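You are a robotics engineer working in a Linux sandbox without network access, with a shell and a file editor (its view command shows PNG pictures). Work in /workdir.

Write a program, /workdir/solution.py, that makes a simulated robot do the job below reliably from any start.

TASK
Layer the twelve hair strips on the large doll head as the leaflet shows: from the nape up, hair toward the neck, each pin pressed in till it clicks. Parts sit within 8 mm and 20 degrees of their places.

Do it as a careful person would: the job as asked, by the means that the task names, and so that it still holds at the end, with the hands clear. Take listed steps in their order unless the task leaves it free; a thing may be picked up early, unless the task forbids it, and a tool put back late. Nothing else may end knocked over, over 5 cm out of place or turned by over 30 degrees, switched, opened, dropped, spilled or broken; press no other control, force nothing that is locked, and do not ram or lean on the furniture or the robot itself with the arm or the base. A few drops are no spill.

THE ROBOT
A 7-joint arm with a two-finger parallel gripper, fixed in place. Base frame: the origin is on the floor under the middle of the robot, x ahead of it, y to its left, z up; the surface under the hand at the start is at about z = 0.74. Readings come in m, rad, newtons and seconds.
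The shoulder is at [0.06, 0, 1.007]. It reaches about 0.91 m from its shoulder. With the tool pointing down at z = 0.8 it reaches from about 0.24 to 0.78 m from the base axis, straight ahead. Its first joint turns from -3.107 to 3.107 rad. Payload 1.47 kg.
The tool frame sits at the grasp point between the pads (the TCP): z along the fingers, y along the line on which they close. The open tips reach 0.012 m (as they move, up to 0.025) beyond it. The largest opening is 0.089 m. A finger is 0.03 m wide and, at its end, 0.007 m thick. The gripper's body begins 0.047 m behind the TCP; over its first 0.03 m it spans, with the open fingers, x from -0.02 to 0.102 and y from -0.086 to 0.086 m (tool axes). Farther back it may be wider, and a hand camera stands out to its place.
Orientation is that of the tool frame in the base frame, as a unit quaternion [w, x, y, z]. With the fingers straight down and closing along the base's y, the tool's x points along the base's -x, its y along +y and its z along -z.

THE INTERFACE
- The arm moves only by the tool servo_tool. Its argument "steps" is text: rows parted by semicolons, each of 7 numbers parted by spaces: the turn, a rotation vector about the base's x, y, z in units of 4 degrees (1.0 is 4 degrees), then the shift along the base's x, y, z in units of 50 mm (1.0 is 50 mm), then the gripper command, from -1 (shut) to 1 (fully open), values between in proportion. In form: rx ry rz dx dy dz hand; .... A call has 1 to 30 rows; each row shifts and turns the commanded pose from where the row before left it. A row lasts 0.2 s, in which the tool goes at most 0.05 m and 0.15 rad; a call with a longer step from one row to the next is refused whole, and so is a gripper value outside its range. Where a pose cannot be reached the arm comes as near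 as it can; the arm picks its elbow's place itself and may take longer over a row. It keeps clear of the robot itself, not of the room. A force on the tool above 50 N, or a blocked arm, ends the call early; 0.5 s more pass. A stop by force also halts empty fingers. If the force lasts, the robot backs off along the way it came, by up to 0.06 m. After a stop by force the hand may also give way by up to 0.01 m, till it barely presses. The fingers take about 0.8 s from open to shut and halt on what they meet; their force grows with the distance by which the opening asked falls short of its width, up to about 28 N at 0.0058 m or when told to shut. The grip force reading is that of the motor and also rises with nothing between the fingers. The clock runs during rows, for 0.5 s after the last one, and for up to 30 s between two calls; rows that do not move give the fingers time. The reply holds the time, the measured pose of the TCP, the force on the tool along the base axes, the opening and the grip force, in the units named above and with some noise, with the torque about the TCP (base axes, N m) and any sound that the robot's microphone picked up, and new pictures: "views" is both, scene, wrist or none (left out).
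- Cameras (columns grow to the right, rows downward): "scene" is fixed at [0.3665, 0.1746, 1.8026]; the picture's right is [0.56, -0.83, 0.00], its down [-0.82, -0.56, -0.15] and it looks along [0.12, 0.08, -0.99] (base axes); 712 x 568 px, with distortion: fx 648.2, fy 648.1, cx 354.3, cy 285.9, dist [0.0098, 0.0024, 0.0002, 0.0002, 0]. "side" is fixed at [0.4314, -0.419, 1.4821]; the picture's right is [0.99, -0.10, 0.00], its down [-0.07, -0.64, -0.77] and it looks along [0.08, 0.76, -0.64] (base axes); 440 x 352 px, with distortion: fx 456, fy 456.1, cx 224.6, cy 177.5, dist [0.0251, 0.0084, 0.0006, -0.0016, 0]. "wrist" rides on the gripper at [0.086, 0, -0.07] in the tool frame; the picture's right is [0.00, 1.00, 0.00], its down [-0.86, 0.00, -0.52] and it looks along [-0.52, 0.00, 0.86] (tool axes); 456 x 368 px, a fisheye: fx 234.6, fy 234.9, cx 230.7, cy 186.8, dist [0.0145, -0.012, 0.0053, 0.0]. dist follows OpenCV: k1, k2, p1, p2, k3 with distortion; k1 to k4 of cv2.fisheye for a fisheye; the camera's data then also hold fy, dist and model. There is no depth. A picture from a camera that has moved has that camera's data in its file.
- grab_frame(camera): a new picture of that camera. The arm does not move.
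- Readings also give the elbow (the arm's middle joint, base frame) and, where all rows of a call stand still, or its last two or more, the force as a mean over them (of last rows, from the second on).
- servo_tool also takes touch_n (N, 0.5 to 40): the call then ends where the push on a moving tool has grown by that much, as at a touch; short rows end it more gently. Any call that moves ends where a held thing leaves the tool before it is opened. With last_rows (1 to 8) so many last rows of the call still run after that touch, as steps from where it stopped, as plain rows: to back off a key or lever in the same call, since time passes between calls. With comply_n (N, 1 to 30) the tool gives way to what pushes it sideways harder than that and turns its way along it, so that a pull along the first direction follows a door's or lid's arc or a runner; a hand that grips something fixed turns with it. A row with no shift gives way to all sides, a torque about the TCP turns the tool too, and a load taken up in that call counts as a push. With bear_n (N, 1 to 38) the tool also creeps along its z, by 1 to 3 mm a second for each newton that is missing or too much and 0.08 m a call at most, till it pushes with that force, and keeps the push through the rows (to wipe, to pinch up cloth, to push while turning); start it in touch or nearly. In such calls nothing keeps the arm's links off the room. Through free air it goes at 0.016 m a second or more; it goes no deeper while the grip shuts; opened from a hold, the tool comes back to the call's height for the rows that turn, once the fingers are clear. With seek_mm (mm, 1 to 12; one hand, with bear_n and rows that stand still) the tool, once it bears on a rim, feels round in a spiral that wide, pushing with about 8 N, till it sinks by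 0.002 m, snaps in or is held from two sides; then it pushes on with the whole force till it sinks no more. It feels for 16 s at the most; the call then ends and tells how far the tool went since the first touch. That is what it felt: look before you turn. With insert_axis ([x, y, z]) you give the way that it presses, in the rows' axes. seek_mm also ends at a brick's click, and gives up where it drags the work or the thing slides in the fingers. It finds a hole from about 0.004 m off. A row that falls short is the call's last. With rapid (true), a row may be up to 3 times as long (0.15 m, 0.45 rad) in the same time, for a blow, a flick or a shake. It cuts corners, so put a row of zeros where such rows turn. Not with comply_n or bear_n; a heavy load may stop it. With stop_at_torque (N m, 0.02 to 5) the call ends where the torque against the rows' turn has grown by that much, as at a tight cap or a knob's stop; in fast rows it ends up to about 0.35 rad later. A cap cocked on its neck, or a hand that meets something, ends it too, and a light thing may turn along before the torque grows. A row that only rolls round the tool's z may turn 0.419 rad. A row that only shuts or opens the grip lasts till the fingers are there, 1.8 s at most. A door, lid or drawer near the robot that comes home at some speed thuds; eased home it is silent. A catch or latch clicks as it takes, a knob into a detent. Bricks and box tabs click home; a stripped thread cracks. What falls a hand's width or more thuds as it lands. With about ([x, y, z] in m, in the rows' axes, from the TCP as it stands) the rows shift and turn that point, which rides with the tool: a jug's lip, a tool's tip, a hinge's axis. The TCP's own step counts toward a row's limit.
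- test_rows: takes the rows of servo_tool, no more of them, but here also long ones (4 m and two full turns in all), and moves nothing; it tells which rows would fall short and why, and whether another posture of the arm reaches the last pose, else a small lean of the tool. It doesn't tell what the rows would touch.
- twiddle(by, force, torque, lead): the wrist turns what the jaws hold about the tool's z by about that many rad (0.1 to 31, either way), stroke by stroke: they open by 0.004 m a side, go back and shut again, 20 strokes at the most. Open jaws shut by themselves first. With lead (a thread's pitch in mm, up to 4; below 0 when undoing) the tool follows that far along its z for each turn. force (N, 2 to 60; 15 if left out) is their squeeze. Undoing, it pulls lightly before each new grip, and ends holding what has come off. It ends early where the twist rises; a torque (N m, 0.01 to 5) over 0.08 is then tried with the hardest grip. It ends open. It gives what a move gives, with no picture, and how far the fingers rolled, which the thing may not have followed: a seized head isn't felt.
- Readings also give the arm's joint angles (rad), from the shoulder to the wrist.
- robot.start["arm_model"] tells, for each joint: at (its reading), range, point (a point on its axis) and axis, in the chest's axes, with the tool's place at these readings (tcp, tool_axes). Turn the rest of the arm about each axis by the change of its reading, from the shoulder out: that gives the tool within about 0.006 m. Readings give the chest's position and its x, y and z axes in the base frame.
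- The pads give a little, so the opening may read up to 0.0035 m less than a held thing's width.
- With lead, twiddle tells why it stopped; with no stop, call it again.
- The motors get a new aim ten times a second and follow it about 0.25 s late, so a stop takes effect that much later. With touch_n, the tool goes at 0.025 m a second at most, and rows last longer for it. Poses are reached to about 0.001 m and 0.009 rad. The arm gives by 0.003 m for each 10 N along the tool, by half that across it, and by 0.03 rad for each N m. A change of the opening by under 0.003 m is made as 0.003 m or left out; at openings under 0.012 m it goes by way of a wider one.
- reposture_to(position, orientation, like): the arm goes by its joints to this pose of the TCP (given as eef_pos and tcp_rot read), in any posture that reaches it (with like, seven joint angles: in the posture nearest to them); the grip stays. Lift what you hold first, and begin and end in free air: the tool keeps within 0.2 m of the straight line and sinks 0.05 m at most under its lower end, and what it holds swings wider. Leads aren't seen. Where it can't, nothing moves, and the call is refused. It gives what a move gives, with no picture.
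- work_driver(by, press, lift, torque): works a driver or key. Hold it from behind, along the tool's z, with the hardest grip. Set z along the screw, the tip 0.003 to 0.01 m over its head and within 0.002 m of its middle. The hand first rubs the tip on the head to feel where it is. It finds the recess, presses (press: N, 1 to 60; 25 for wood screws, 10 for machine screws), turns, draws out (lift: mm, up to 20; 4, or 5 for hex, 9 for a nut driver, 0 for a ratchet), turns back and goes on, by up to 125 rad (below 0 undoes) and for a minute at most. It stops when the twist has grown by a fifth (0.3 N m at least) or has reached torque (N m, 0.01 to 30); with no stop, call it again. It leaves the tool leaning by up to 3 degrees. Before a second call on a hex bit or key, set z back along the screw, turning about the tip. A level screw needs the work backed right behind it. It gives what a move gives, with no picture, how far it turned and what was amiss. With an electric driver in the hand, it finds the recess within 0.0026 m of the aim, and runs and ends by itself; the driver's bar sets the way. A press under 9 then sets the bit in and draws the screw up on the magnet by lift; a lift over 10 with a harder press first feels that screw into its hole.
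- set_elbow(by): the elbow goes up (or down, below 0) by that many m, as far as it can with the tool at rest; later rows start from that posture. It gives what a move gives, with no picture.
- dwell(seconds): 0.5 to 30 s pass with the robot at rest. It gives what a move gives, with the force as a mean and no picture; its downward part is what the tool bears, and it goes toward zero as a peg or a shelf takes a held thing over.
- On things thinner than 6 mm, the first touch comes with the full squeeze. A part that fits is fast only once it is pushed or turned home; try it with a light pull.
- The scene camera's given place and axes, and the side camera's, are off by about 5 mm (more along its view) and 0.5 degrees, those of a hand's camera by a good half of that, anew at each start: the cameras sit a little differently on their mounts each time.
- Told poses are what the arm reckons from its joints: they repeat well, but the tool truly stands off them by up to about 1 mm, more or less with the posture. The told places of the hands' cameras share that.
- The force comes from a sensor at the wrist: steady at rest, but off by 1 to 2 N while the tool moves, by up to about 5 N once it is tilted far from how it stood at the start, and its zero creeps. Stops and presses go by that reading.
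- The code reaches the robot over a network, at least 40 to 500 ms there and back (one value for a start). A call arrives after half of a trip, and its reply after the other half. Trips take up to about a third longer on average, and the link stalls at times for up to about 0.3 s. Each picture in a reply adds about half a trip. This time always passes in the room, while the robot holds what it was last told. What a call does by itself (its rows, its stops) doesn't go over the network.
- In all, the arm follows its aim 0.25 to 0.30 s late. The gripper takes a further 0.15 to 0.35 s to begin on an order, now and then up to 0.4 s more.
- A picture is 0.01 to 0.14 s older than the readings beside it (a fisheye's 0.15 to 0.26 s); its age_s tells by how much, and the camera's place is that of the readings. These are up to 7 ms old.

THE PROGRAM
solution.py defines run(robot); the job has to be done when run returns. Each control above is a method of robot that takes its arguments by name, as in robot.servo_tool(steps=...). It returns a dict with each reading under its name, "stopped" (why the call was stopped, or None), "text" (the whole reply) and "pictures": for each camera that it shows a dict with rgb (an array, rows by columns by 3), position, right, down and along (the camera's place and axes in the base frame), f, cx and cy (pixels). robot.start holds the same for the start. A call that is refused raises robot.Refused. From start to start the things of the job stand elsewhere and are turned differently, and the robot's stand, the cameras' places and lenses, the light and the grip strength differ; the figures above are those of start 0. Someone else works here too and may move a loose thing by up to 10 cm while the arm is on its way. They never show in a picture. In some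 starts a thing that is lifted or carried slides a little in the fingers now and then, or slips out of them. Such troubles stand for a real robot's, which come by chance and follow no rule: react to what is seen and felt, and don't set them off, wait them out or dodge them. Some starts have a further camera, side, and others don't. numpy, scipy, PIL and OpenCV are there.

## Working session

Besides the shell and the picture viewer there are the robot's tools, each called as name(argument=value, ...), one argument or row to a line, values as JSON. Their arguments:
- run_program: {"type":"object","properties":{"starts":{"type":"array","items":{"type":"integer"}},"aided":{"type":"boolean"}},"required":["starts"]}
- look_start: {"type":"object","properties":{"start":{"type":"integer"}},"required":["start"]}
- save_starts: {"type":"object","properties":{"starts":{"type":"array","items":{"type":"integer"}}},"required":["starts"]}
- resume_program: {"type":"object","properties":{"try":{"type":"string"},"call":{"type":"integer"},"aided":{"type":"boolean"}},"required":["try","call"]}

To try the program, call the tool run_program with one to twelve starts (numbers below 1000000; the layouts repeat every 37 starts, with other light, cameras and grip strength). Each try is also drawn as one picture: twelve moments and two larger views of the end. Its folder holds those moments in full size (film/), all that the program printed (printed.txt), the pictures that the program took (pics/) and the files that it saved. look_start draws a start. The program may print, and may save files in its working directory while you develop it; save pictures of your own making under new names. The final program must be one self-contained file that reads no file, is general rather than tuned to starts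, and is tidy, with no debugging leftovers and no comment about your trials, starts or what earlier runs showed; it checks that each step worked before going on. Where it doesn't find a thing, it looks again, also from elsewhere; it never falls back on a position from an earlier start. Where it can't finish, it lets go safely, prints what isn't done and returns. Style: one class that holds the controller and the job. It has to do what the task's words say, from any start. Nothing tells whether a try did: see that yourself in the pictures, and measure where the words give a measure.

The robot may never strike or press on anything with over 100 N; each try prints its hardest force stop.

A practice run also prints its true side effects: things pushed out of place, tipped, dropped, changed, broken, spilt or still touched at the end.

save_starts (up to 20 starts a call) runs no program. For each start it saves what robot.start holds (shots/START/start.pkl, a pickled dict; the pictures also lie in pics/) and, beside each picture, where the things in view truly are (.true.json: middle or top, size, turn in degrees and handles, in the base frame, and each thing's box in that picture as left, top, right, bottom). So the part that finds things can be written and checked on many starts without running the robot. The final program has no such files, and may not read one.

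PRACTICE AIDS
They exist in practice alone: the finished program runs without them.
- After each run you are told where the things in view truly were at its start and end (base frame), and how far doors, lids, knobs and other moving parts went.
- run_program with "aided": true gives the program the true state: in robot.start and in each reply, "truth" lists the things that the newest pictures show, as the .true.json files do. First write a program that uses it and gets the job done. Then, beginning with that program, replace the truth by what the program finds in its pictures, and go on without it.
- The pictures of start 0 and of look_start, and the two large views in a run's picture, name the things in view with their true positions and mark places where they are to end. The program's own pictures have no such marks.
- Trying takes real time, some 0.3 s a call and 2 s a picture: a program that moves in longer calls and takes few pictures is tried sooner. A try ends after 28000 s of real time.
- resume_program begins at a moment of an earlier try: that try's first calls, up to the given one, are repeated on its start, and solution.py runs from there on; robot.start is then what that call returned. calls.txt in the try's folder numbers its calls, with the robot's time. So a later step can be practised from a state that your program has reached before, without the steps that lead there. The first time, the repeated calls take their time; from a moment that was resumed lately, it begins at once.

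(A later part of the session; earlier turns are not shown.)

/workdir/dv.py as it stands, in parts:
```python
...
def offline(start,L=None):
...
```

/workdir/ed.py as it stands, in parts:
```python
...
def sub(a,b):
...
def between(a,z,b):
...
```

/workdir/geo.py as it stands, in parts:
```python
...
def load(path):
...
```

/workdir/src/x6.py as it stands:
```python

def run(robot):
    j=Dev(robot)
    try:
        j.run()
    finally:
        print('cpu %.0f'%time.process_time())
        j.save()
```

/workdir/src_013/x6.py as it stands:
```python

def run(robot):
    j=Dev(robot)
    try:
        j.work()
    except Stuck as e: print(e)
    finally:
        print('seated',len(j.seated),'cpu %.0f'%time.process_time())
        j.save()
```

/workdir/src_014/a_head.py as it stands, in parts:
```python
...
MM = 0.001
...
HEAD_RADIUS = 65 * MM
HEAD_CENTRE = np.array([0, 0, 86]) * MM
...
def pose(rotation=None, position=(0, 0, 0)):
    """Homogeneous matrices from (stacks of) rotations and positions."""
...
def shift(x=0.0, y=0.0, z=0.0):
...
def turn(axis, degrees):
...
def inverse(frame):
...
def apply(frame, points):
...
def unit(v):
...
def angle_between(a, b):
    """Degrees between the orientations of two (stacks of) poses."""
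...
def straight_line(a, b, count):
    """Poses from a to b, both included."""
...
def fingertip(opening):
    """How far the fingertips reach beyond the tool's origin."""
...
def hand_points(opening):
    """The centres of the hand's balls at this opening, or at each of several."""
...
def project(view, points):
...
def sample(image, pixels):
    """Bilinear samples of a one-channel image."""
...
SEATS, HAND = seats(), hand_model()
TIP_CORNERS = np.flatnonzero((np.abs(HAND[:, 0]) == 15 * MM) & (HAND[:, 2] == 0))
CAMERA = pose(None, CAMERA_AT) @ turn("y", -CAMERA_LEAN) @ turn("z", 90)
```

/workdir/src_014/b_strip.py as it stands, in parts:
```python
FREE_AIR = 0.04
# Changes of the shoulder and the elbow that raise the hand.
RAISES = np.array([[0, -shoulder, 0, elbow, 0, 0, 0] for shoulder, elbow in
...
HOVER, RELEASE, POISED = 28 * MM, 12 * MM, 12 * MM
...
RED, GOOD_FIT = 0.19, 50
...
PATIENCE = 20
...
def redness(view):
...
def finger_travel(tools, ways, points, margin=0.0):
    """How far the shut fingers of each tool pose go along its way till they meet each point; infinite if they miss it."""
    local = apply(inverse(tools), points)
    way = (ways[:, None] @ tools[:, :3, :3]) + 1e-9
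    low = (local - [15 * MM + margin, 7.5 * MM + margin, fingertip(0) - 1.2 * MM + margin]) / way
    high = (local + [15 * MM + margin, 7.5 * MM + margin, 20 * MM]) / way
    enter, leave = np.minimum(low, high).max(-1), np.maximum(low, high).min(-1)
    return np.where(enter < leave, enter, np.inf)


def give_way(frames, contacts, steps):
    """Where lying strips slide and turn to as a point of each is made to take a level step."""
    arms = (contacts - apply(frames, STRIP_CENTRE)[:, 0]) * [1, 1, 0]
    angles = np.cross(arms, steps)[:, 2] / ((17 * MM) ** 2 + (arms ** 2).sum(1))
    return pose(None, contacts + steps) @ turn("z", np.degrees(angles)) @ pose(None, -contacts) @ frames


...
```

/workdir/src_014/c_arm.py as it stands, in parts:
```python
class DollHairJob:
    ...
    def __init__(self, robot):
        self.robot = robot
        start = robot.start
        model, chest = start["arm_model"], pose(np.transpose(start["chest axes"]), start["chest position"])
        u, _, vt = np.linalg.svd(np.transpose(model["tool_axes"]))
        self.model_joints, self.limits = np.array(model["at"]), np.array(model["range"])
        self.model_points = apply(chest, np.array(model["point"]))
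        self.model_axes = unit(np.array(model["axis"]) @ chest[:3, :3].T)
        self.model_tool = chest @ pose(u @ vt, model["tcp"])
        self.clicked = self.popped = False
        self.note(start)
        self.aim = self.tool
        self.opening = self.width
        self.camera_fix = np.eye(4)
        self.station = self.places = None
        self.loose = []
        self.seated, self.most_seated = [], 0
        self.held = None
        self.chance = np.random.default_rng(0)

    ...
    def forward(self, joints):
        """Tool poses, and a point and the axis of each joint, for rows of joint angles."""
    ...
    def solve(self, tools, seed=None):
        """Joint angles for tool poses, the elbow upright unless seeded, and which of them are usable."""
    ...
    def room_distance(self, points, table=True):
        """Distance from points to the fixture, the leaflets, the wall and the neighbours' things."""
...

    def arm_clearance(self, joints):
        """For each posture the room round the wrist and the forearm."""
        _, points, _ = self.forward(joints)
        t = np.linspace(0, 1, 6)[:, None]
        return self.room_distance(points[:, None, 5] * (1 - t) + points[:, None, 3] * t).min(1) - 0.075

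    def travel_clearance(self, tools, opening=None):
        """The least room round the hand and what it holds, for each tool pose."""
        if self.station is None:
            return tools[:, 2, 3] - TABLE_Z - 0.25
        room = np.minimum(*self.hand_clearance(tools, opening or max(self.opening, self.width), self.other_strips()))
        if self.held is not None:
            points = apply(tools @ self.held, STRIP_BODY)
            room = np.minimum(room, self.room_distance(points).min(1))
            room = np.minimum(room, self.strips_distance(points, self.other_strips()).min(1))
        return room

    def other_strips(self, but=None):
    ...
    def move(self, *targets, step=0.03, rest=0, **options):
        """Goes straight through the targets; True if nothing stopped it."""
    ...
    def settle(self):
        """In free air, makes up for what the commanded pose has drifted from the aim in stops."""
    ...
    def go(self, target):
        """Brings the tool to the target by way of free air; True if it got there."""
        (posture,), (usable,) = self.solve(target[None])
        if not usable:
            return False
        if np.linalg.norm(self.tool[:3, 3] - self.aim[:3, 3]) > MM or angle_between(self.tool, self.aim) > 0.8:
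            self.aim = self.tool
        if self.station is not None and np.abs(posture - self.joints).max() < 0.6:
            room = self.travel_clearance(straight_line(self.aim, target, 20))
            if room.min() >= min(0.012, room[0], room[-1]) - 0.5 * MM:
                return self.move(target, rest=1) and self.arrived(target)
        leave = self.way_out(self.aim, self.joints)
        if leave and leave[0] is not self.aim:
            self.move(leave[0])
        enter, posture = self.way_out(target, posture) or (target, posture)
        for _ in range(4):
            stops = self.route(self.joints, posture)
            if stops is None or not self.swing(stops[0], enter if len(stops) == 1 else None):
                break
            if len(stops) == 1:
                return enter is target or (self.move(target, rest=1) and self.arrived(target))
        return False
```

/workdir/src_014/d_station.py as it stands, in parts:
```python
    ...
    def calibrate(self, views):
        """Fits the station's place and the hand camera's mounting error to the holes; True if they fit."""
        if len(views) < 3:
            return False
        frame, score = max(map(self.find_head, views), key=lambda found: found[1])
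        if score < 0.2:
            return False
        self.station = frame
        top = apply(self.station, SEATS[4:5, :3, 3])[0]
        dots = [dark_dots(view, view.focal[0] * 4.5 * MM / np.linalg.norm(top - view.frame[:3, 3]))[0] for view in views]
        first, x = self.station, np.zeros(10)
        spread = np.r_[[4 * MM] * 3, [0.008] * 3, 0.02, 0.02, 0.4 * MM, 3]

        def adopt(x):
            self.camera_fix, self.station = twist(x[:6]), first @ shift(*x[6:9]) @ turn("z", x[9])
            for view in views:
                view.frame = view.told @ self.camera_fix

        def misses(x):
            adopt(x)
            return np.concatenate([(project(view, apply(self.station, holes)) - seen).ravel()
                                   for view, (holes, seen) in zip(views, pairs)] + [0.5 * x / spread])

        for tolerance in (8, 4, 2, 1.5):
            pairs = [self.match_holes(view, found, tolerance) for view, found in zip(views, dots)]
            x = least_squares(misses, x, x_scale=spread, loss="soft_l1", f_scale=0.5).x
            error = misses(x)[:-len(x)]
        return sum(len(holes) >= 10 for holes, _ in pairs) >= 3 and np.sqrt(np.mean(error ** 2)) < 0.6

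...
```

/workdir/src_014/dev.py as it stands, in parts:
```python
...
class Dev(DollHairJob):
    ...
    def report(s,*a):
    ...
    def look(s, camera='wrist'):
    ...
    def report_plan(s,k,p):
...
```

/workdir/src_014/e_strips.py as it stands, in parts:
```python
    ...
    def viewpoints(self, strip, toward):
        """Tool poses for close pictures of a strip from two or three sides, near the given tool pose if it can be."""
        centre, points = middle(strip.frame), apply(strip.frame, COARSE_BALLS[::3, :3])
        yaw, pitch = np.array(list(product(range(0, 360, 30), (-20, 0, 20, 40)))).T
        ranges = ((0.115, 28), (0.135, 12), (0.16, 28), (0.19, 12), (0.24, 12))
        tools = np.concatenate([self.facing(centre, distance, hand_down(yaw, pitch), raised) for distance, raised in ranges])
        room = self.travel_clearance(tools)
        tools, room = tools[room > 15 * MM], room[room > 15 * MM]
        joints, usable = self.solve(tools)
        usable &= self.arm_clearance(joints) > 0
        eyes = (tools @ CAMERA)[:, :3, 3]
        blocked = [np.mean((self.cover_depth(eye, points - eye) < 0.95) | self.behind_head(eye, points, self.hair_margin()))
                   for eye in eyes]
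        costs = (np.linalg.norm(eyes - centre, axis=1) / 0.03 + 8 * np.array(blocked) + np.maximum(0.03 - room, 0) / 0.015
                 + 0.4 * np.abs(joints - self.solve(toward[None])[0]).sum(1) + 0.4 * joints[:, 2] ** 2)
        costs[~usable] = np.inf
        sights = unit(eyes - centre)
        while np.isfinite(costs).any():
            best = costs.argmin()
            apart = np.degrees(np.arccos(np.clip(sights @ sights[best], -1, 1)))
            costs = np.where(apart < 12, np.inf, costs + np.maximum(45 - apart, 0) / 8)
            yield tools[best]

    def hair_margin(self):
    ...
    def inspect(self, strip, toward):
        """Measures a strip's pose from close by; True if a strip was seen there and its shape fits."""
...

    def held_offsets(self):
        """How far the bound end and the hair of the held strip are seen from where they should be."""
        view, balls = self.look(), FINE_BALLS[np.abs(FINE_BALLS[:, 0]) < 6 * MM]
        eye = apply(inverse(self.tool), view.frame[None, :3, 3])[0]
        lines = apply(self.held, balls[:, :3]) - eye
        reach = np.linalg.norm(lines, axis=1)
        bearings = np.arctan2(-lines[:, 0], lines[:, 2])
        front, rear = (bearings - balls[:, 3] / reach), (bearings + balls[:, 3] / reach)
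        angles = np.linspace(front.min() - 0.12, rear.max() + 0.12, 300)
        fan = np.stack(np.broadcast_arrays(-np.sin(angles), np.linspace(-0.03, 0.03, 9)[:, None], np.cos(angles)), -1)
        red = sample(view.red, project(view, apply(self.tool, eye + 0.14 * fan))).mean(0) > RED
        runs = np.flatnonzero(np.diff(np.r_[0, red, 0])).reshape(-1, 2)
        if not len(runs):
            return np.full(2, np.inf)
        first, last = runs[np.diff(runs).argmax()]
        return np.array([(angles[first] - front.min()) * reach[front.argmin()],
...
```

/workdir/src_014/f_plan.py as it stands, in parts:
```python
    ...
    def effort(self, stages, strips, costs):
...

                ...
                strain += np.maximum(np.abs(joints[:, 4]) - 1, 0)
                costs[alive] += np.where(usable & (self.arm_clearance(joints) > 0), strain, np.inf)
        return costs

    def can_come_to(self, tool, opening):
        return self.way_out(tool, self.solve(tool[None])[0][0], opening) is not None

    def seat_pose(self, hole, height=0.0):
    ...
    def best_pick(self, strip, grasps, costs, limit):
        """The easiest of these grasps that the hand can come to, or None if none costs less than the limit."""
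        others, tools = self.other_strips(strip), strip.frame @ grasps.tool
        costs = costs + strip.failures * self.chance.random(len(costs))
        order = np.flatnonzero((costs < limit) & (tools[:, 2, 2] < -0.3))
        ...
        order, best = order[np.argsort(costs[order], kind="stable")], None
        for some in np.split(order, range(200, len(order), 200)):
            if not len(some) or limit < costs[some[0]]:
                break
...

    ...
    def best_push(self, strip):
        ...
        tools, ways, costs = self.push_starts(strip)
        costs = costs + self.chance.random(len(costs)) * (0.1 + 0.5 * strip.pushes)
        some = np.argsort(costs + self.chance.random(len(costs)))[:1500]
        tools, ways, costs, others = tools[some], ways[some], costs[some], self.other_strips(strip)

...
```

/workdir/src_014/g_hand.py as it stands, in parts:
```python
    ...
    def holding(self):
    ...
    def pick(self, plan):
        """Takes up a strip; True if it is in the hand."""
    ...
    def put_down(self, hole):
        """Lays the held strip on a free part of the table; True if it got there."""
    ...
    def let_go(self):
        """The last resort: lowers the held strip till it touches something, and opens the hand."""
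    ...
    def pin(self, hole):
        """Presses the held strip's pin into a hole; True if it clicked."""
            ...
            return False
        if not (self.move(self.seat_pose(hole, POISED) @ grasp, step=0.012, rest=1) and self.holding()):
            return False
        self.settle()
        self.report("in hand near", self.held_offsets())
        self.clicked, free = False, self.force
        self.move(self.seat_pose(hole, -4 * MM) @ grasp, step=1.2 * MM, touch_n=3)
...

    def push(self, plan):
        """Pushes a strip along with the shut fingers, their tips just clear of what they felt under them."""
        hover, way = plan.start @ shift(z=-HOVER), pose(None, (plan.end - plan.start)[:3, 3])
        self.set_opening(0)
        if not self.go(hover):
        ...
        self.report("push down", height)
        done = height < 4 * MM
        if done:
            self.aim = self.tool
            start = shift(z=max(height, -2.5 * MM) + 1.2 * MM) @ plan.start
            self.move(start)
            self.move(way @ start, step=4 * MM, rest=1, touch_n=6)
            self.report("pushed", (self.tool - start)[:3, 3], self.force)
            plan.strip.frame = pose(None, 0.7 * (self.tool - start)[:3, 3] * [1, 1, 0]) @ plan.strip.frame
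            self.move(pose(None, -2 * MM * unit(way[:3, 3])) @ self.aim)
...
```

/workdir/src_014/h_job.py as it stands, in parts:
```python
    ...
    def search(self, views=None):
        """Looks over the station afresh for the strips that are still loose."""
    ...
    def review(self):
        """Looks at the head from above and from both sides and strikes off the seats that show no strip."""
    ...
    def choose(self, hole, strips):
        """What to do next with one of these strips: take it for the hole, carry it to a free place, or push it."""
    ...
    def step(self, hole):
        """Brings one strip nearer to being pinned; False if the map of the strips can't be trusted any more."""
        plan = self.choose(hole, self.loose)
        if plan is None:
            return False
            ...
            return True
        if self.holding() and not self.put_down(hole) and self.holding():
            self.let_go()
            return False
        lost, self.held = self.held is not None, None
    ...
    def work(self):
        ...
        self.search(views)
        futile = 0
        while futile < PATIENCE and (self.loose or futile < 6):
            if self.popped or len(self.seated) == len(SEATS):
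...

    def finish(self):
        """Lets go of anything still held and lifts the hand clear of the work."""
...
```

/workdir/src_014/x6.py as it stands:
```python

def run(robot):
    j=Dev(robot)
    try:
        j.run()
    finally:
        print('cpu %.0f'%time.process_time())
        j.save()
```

```bash
cd /workdir; export OMP_NUM_THREADS=1; cat > /tmp/e5.py <<'E'
from ed import *
# 1 table height is given
sub('''        first, x = self.station, np.zeros(10)
        spread = np.r_[[4 * MM] * 3, [0.008] * 3, 0.02, 0.02, 0.4 * MM, 3]
''','''        first, x = self.station, np.zeros(9)
        spread = np.r_[[4 * MM] * 3, [0.008] * 3, 0.02, 0.02, 3]
''')
sub('first @ shift(*x[6:9]) @ turn("z", x[9])','first @ shift(x[6], x[7]) @ turn("z", x[8])')
# 2 forearm
between('''    def arm_clearance(self, joints):''','''    def travel_clearance''','''    def arm_clearance(self, joints):
        """For each posture the room round the wrist and the forearm."""
        _, points, axes = self.forward(joints)
        wrist = pose(np.stack([np.cross(axes[:, 5], axes[:, 4]), axes[:, 5], axes[:, 4]], -1), points[:, 5])
        balls = apply(wrist, FOREARM[:, :3])
        head = np.linalg.norm(balls - apply(self.station, HEAD_CENTRE[None]), axis=-1) - HEAD_RADIUS - self.hair_margin()
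        return (np.minimum(self.room_distance(balls), head) - FOREARM[:, 3]).min(1)

''')
sub('''FREE_AIR = 0.04
''','''# Balls that cover the forearm: from the wrist's middle, y along the sixth joint's axis and z along the fifth's.
FOREARM = np.array([[0, -48, 0, 54], [0, 14, 0, 54], [0, -55, -50, 45], [0, -45, -95, 45], [0, -15, -135, 52],
                    [0, 0, -180, 54], [0, 0, -225, 58], [0, 0, -270, 70], [0, 0, -330, 90]]) * MM
FREE_AIR = 0.04
''')
sub('''            room = self.travel_clearance(straight_line(self.aim, target, 20))
            if room.min() >= min(0.012, room[0], room[-1]) - 0.5 * MM:
''','''            line = straight_line(self.aim, target, 20)
            room, arm = self.travel_clearance(line), self.arm_clearance(self.solve(line, self.joints)[0])
            if room.min() >= min(0.012, room[0], room[-1]) - 0.5 * MM and arm.min() >= min(0.03, arm[0] - MM) and (
                    arm[-1] > min(0.05, self.arm_clearance(posture[None])[0] - 2 * MM)):
''')
sub('''                costs[alive] += np.where(usable & (self.arm_clearance(joints) > 0), strain, np.inf)
''','''                arm = self.arm_clearance(joints)
                costs[alive] += np.where(usable & (arm > 5 * MM), strain + np.maximum(1 - arm / 0.025, 0), np.inf)
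''')
sub("usable &= self.arm_clearance(joints) > 0\n","usable &= self.arm_clearance(joints) > 15 * MM\n")
# 3 raise, 5 tabu
between('''        others, tools = self.other_strips(strip), strip.frame @ grasps.tool
''','''        for some in np.split(order''','''        useful = (costs < limit) & ((strip.frame @ grasps.tool)[:, 2, 2] < -0.3)
        others, grasps, costs = self.other_strips(strip), grasps[useful], costs[useful]
        tools = strip.frame @ grasps.tool
        tips = apply(tools, hand_points(grasps.width + 6 * MM)[:, TIP_CORNERS])
        raised = np.maximum(2.2 * MM - self.room_distance(tips).min(1), 0)
        tools = shift(z=raised) @ tools
        grasps.tool = inverse(strip.frame) @ tools
        costs = costs + 1.5 * raised / MM + self.wariness(tools) + strip.failures * self.chance.random(len(costs))
        order = np.flatnonzero(raised < 1.8 * MM)
        order, best = order[np.argsort(costs[order], kind="stable")], None
''')
sub('''    def can_come_to(self''','''    def wariness(self, tools):
        """A cost for tool poses like those from which a pick or a push has failed."""
        costs = np.zeros(len(tools))
        for failed in self.mishaps:
            apart = np.linalg.norm(tools[:, :3, 3] - failed[:3, 3], axis=1)
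            costs += 3 * np.exp(-(apart / 0.012) ** 2 - (angle_between(tools, failed) / 15) ** 2)
        return costs

    def can_come_to(self''')
sub("        costs = costs + self.chance.random(len(costs)) * (0.1 + 0.5 * strip.pushes)\n","        costs = costs + self.wariness(tools) + self.chance.random(len(costs)) * (0.1 + 0.5 * strip.pushes)\n")
sub("        self.loose = []\n","        self.loose, self.mishaps = [], []\n")
sub('''        done = height < 4 * MM
        if done:
''','''        done = height < 4 * MM
        if done:
''')
sub('''            self.move(way @ start, step=4 * MM, rest=1, touch_n=6)
''','''            self.move(way @ start, step=4 * MM, rest=1, touch_n=6)
            done = np.linalg.norm((self.tool - start)[:3, 3]) > min(25 * MM, 0.7 * np.linalg.norm(way[:3, 3]))
''')
sub('''their tips just clear of what they felt under them."""''','''their tips just clear of what they felt under them.

        True if it went a good part of the way."""''')
# 4 wedge
between('''    local = apply(inverse(tools), points)
    way = (ways''','''def give_way''','''    faces = unit(np.array([[1, 0, 0], [-1, 0, 0], [0, 1, 0.42], [0, -1, 0.42], [0, 0, 1], [0, 0, -1]]))
    corners = np.array([[15, 7.5, -1.2], [-15, -7.5, -1.2], [0, 0, -45]]) * MM + [0, 0, fingertip(0)]
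    outside = apply(inverse(tools), points) @ faces.T - (corners @ faces.T).max(0) - margin
    speeds = ways[:, None] @ tools[:, :3, :3] @ faces.T + 1e-9
    enter = np.where(speeds > 0, outside / speeds, -np.inf).max(-1)
    leave = np.where(speeds < 0, outside / speeds, np.inf).min(-1)
    return np.where(enter < leave, enter, np.inf)


''')
# 6 in hand
between('''    def held_offsets(self):''',None,'''    def has_slid(self):
        """Whether the held strip's bound end is seen off its place between the fingers."""
        view, strip = self.look(), self.tool @ self.held
        on, ahead = (sample(view.red, project(view, apply(strip, np.array(list(spots)) * MM))) > RED
                     for spots in (product((-4, 0, 4), [-3], (2, 4, 6, 8)), product((-4, 0, 4), (-9, -11), [0])))
        self.report("in hand", round(on.mean(), 1).__str__(), round(ahead.mean(), 1).__str__())
        return on.mean() < 0.2 or ahead.mean() > 0.6
''')
sub('''        if not (self.move(self.seat_pose(hole, POISED) @ grasp, step=0.012, rest=1) and self.holding()):
            return False
        self.settle()
        self.report("in hand near", self.held_offsets())
''','''        if not (self.move(self.seat_pose(hole, POISED) @ grasp, step=5 * MM, rest=1, touch_n=10) and self.holding()):
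            return False
        self.settle()
        if self.futile < 3 and self.has_slid():
            return False
''')
between('''        plan = self.choose(hole, self.loose)
''','''        if self.holding() and not self.put_down(hole) and self.holding():
            self.let_go()
            return False''','''        if not self.loose:
            return False
        plan = self.choose(hole, self.loose)
        strip = plan.strip if plan else min(self.loose, key=lambda strip: strip.failures)
        if not strip.measured:
            if not self.inspect(strip, plan.start if plan else self.tool):
                strip.failures += 1
                return False
            plan = self.choose(hole, [strip])
        if plan is None:
            strip.failures, strip.measured = strip.failures + 1, False
            return True
        self.report_plan(hole, plan)
        if plan.grasp is None:
            strip.pushes += 1
            if self.push(plan):
                strip.failures = 0
            else:
                self.mishaps.append(plan.start)
            return True
        if not self.pick(plan):
            strip.failures += 1
            self.mishaps.append(plan.start)
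        elif plan.grasp.name == "pinning" and abs(self.width - plan.grasp.width) < 2.5 * MM and self.pin(hole):
            return True
''')
between('''        futile = 0
''','''    def finish''','''        most = 0
        while self.futile < PATIENCE and (self.loose or self.futile < 6):
            if self.popped or len(self.seated) == len(SEATS):
                self.review()
            if len(self.seated) == len(SEATS):
                return None
            if not self.step(min(set(range(len(SEATS))) - set(self.seated))):
                self.search()
            self.futile = 0 if len(self.seated) > most else self.futile + 1
            most = max(most, len(self.seated))
        return "the other strips could not be " + ("taken and pinned" if self.loose else "found")

''')
sub("self.seated, self.most_seated = [], 0","self.seated, self.futile = [], 0")
E
python /tmp/e5.py; ./mk.sh src/dev.py src/x6.py; cat > t43.py <<'E'
from dv import *
import glob,collections
cnt=collections.Counter()
for f in sorted(glob.glob('runs/01[34]*/notes.txt')):
    run=f.split('/')[1]; L=pickle.load(open(f'runs/{run}/log.pkl','rb')); j=offline(1)
    for v in L['views']:
        if v['held'] is not None:
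            v=SimpleNamespace(**v); v.red=redness(v); j.look=lambda:v; j.tool=v.told@inverse(CAMERA); j.held=v.held; out=[]; j.report=lambda *a:out.extend(a[1:])
            if j.has_slid(): print(run,v.clock,out)
            cnt[tuple(out)]+=1
print(sorted(cnt.items()))
E
python t43.py; python t36.py | cut -c1-200 | tail -12
```

```text
013_start11 1762.0 ['0.0', '0.0']
014_start48 1666.6 ['0.0', '0.0']
014_start53 105.4 ['0.3', '1.0']
014_start55 1714.5 ['0.0', '0.0']
[(('0.0', '0.0'), 3), (('0.3', '1.0'), 1), (('0.4', '0.0'), 1), (('0.8', '0.0'), 26), (('0.9', '0.0'), 15), (('1.0', '0.0'), 166)]
pitch 44 [(1.8, 29.5), (2.2, 29.6), (15.1, 42.5), (11.9, 39.5), (22.0, 49.6)] arm -1 [ True] True [inf]
pitch 51 [(1.9, 26.4), (2.4, 26.6), (15.3, 39.5), (10.7, 35.1), (19.4, 43.8)] arm -25 [ True] True [inf]
pitch 59 [(2.1, 16.5), (2.6, 17.5), (15.5, 30.0), (9.3, 23.5), (16.6, 30.5)] arm -50 [ True] True [inf]
pitch 66 [(2.5, 3.5), (3.1, 4.3), (16.0, 16.1), (8.1, 8.3), (13.7, 13.5)] arm -34 [ True] True [inf]
namespace(strip=namespace(frame=array([[ 0.702 , -0.7078, -0.0795,  0.4545],
       [ 0.7036,  0.7064, -0.0772,  0.6987],
       [ 0.1108, -0.0018,  0.9938,  0.7546],
       [ 0.    ,  0.    ,  0.    ,  1.    ]]), measured=False, failures=0, pushes=0), start=array([[-0.6181, -0.7078,  0.3421,  0.4363],
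       [-0.6205,  0.7064,  0.3405,  0.7082],
       [-0.4827, -0.0018, -0.8758,  0.7828],
       [ 0.    ,  0.    ,  0.    ,  1.    ]]), grasp=np.record(('length', [[-0.9238795325112872, -5.42325904201639e-16, 0.38268343236508984, -0.002986436322467645], [2.624121021276737e-16, 1.000000000
```

```bash
cd /workdir; wc -l src/*.py; cat mk.sh; cat t43.py; cat t16.py
```

```text
  224 src/a_head.py
  219 src/b_strip.py
  277 src/c_arm.py
  142 src/d_station.py
   43 src/dev.py
  220 src/e_strips.py
  210 src/f_plan.py
  129 src/g_hand.py
  119 src/h_job.py
   11 src/x1.py
   20 src/x2.py
   25 src/x3.py
   34 src/x4.py
   19 src/x5.py
    8 src/x6.py
 1700 total
#!/bin/bash
cd /workdir; cat src/[a-y]_*.py > lib.py; cat lib.py "$@" > solution.py
from dv import *
import glob,collections
cnt=collections.Counter()
for f in sorted(glob.glob('runs/01[34]*/notes.txt')):
    run=f.split('/')[1]; L=pickle.load(open(f'runs/{run}/log.pkl','rb')); j=offline(1)
    for v in L['views']:
        if v['held'] is not None:
            v=SimpleNamespace(**v); v.red=redness(v); j.look=lambda:v; j.tool=v.told@inverse(CAMERA); j.held=v.held; out=[]; j.report=lambda *a:out.extend(a[1:])
            if j.has_slid(): print(run,v.clock,out)
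            cnt[tuple(out)]+=1
print(sorted(cnt.items()))
from dv import *
import time
lay=pickle.load(open('lay.pkl','rb'))
for s in map(int,sys.argv[1:]):
    j=offline(s); j.report=lambda *a:None; j.station=lay[s]['station']; j.loose=[SimpleNamespace(frame=f,failures=0,pushes=0,measured=False) for f in lay[s]['strips']]; out=[]
    for n in range(30):
        k=len(j.seated)
        if k==12: break
        t0=time.time(); p=j.choose(k,j.loose)
        if p is None: out.append('NONE'); break
        st=p.strip; tilt=np.degrees(np.arccos(st.frame[2,2]))
        if p.grasp is None:
            f=st.frame[None]; way=(p.end-p.start)[:3,3]; L=np.linalg.norm(way)
            for d in np.arange(1,L/0.005+0.5)*0.005: e=(pose(None,way/L*d)@p.start)[None]; f=j.pushed(f,e,way[None]/L)[0]
            w=lambda f:'%d,%d'%tuple(apply(inverse(j.station)@f,STRIP_MIDDLE)[0,:2]*1e3); out.append('push%.0f(%s>%s %.0fs)'%(tilt,w(st.frame),w(f[0]),time.time()-t0)); st.frame=f[0]; st.pushes+=1; continue
        j.loose=[x for x in j.loose if x is not st]
        if p.grasp.name=='pinning': j.seated.append(k); out.append('%d:%.0f'%(k,np.degrees(np.arctan2(-p.grasp.tool[1,2],-p.grasp.tool[2,2])))); continue
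        j.held=inverse(p.grasp.tool); j.width=p.grasp.width; t1=time.time(); W=min((laying(p.grasp.tool[None],np.array([j.width]),*q) for q in PUTS),key=lambda w:w.poor[0]); T=j.best_puts(k,W)
        if not len(T): out.append('NOPUT'); break
        F=T[0][0]@j.held; j.held=None; t2=np.degrees(np.arccos(F[2,2]))
        c=apply(F,STRIP_MIDDLE)[0]; yaw=np.degrees(np.arctan2(-F[0,1],F[1,1])); base=shift(c[0],c[1],0.74)@turn('z',yaw)@shift(y=-0.019)
        if t2<25 or abs(F[2,1])>0.6 or W.on_back: fr=T[0][1]
        else:
            R=turn('y',-74.5*np.sign(F[2,0]))@turn('x',6); R=shift(z=-apply(R,STRIP_BODY)[:,2].min())@R; fr=base@R
        j.loose.append(SimpleNamespace(frame=fr,failures=0,pushes=0,measured=False))
        out.append('[%.0f>%.0f %s%d c%.1f %.1fs+%.1fs]'%(tilt,t2,p.grasp.name,p.grasp.skew,p.cost,t1-t0,time.time()-t1))
    print('L%d'%s,' '.join(out),flush=True)
```

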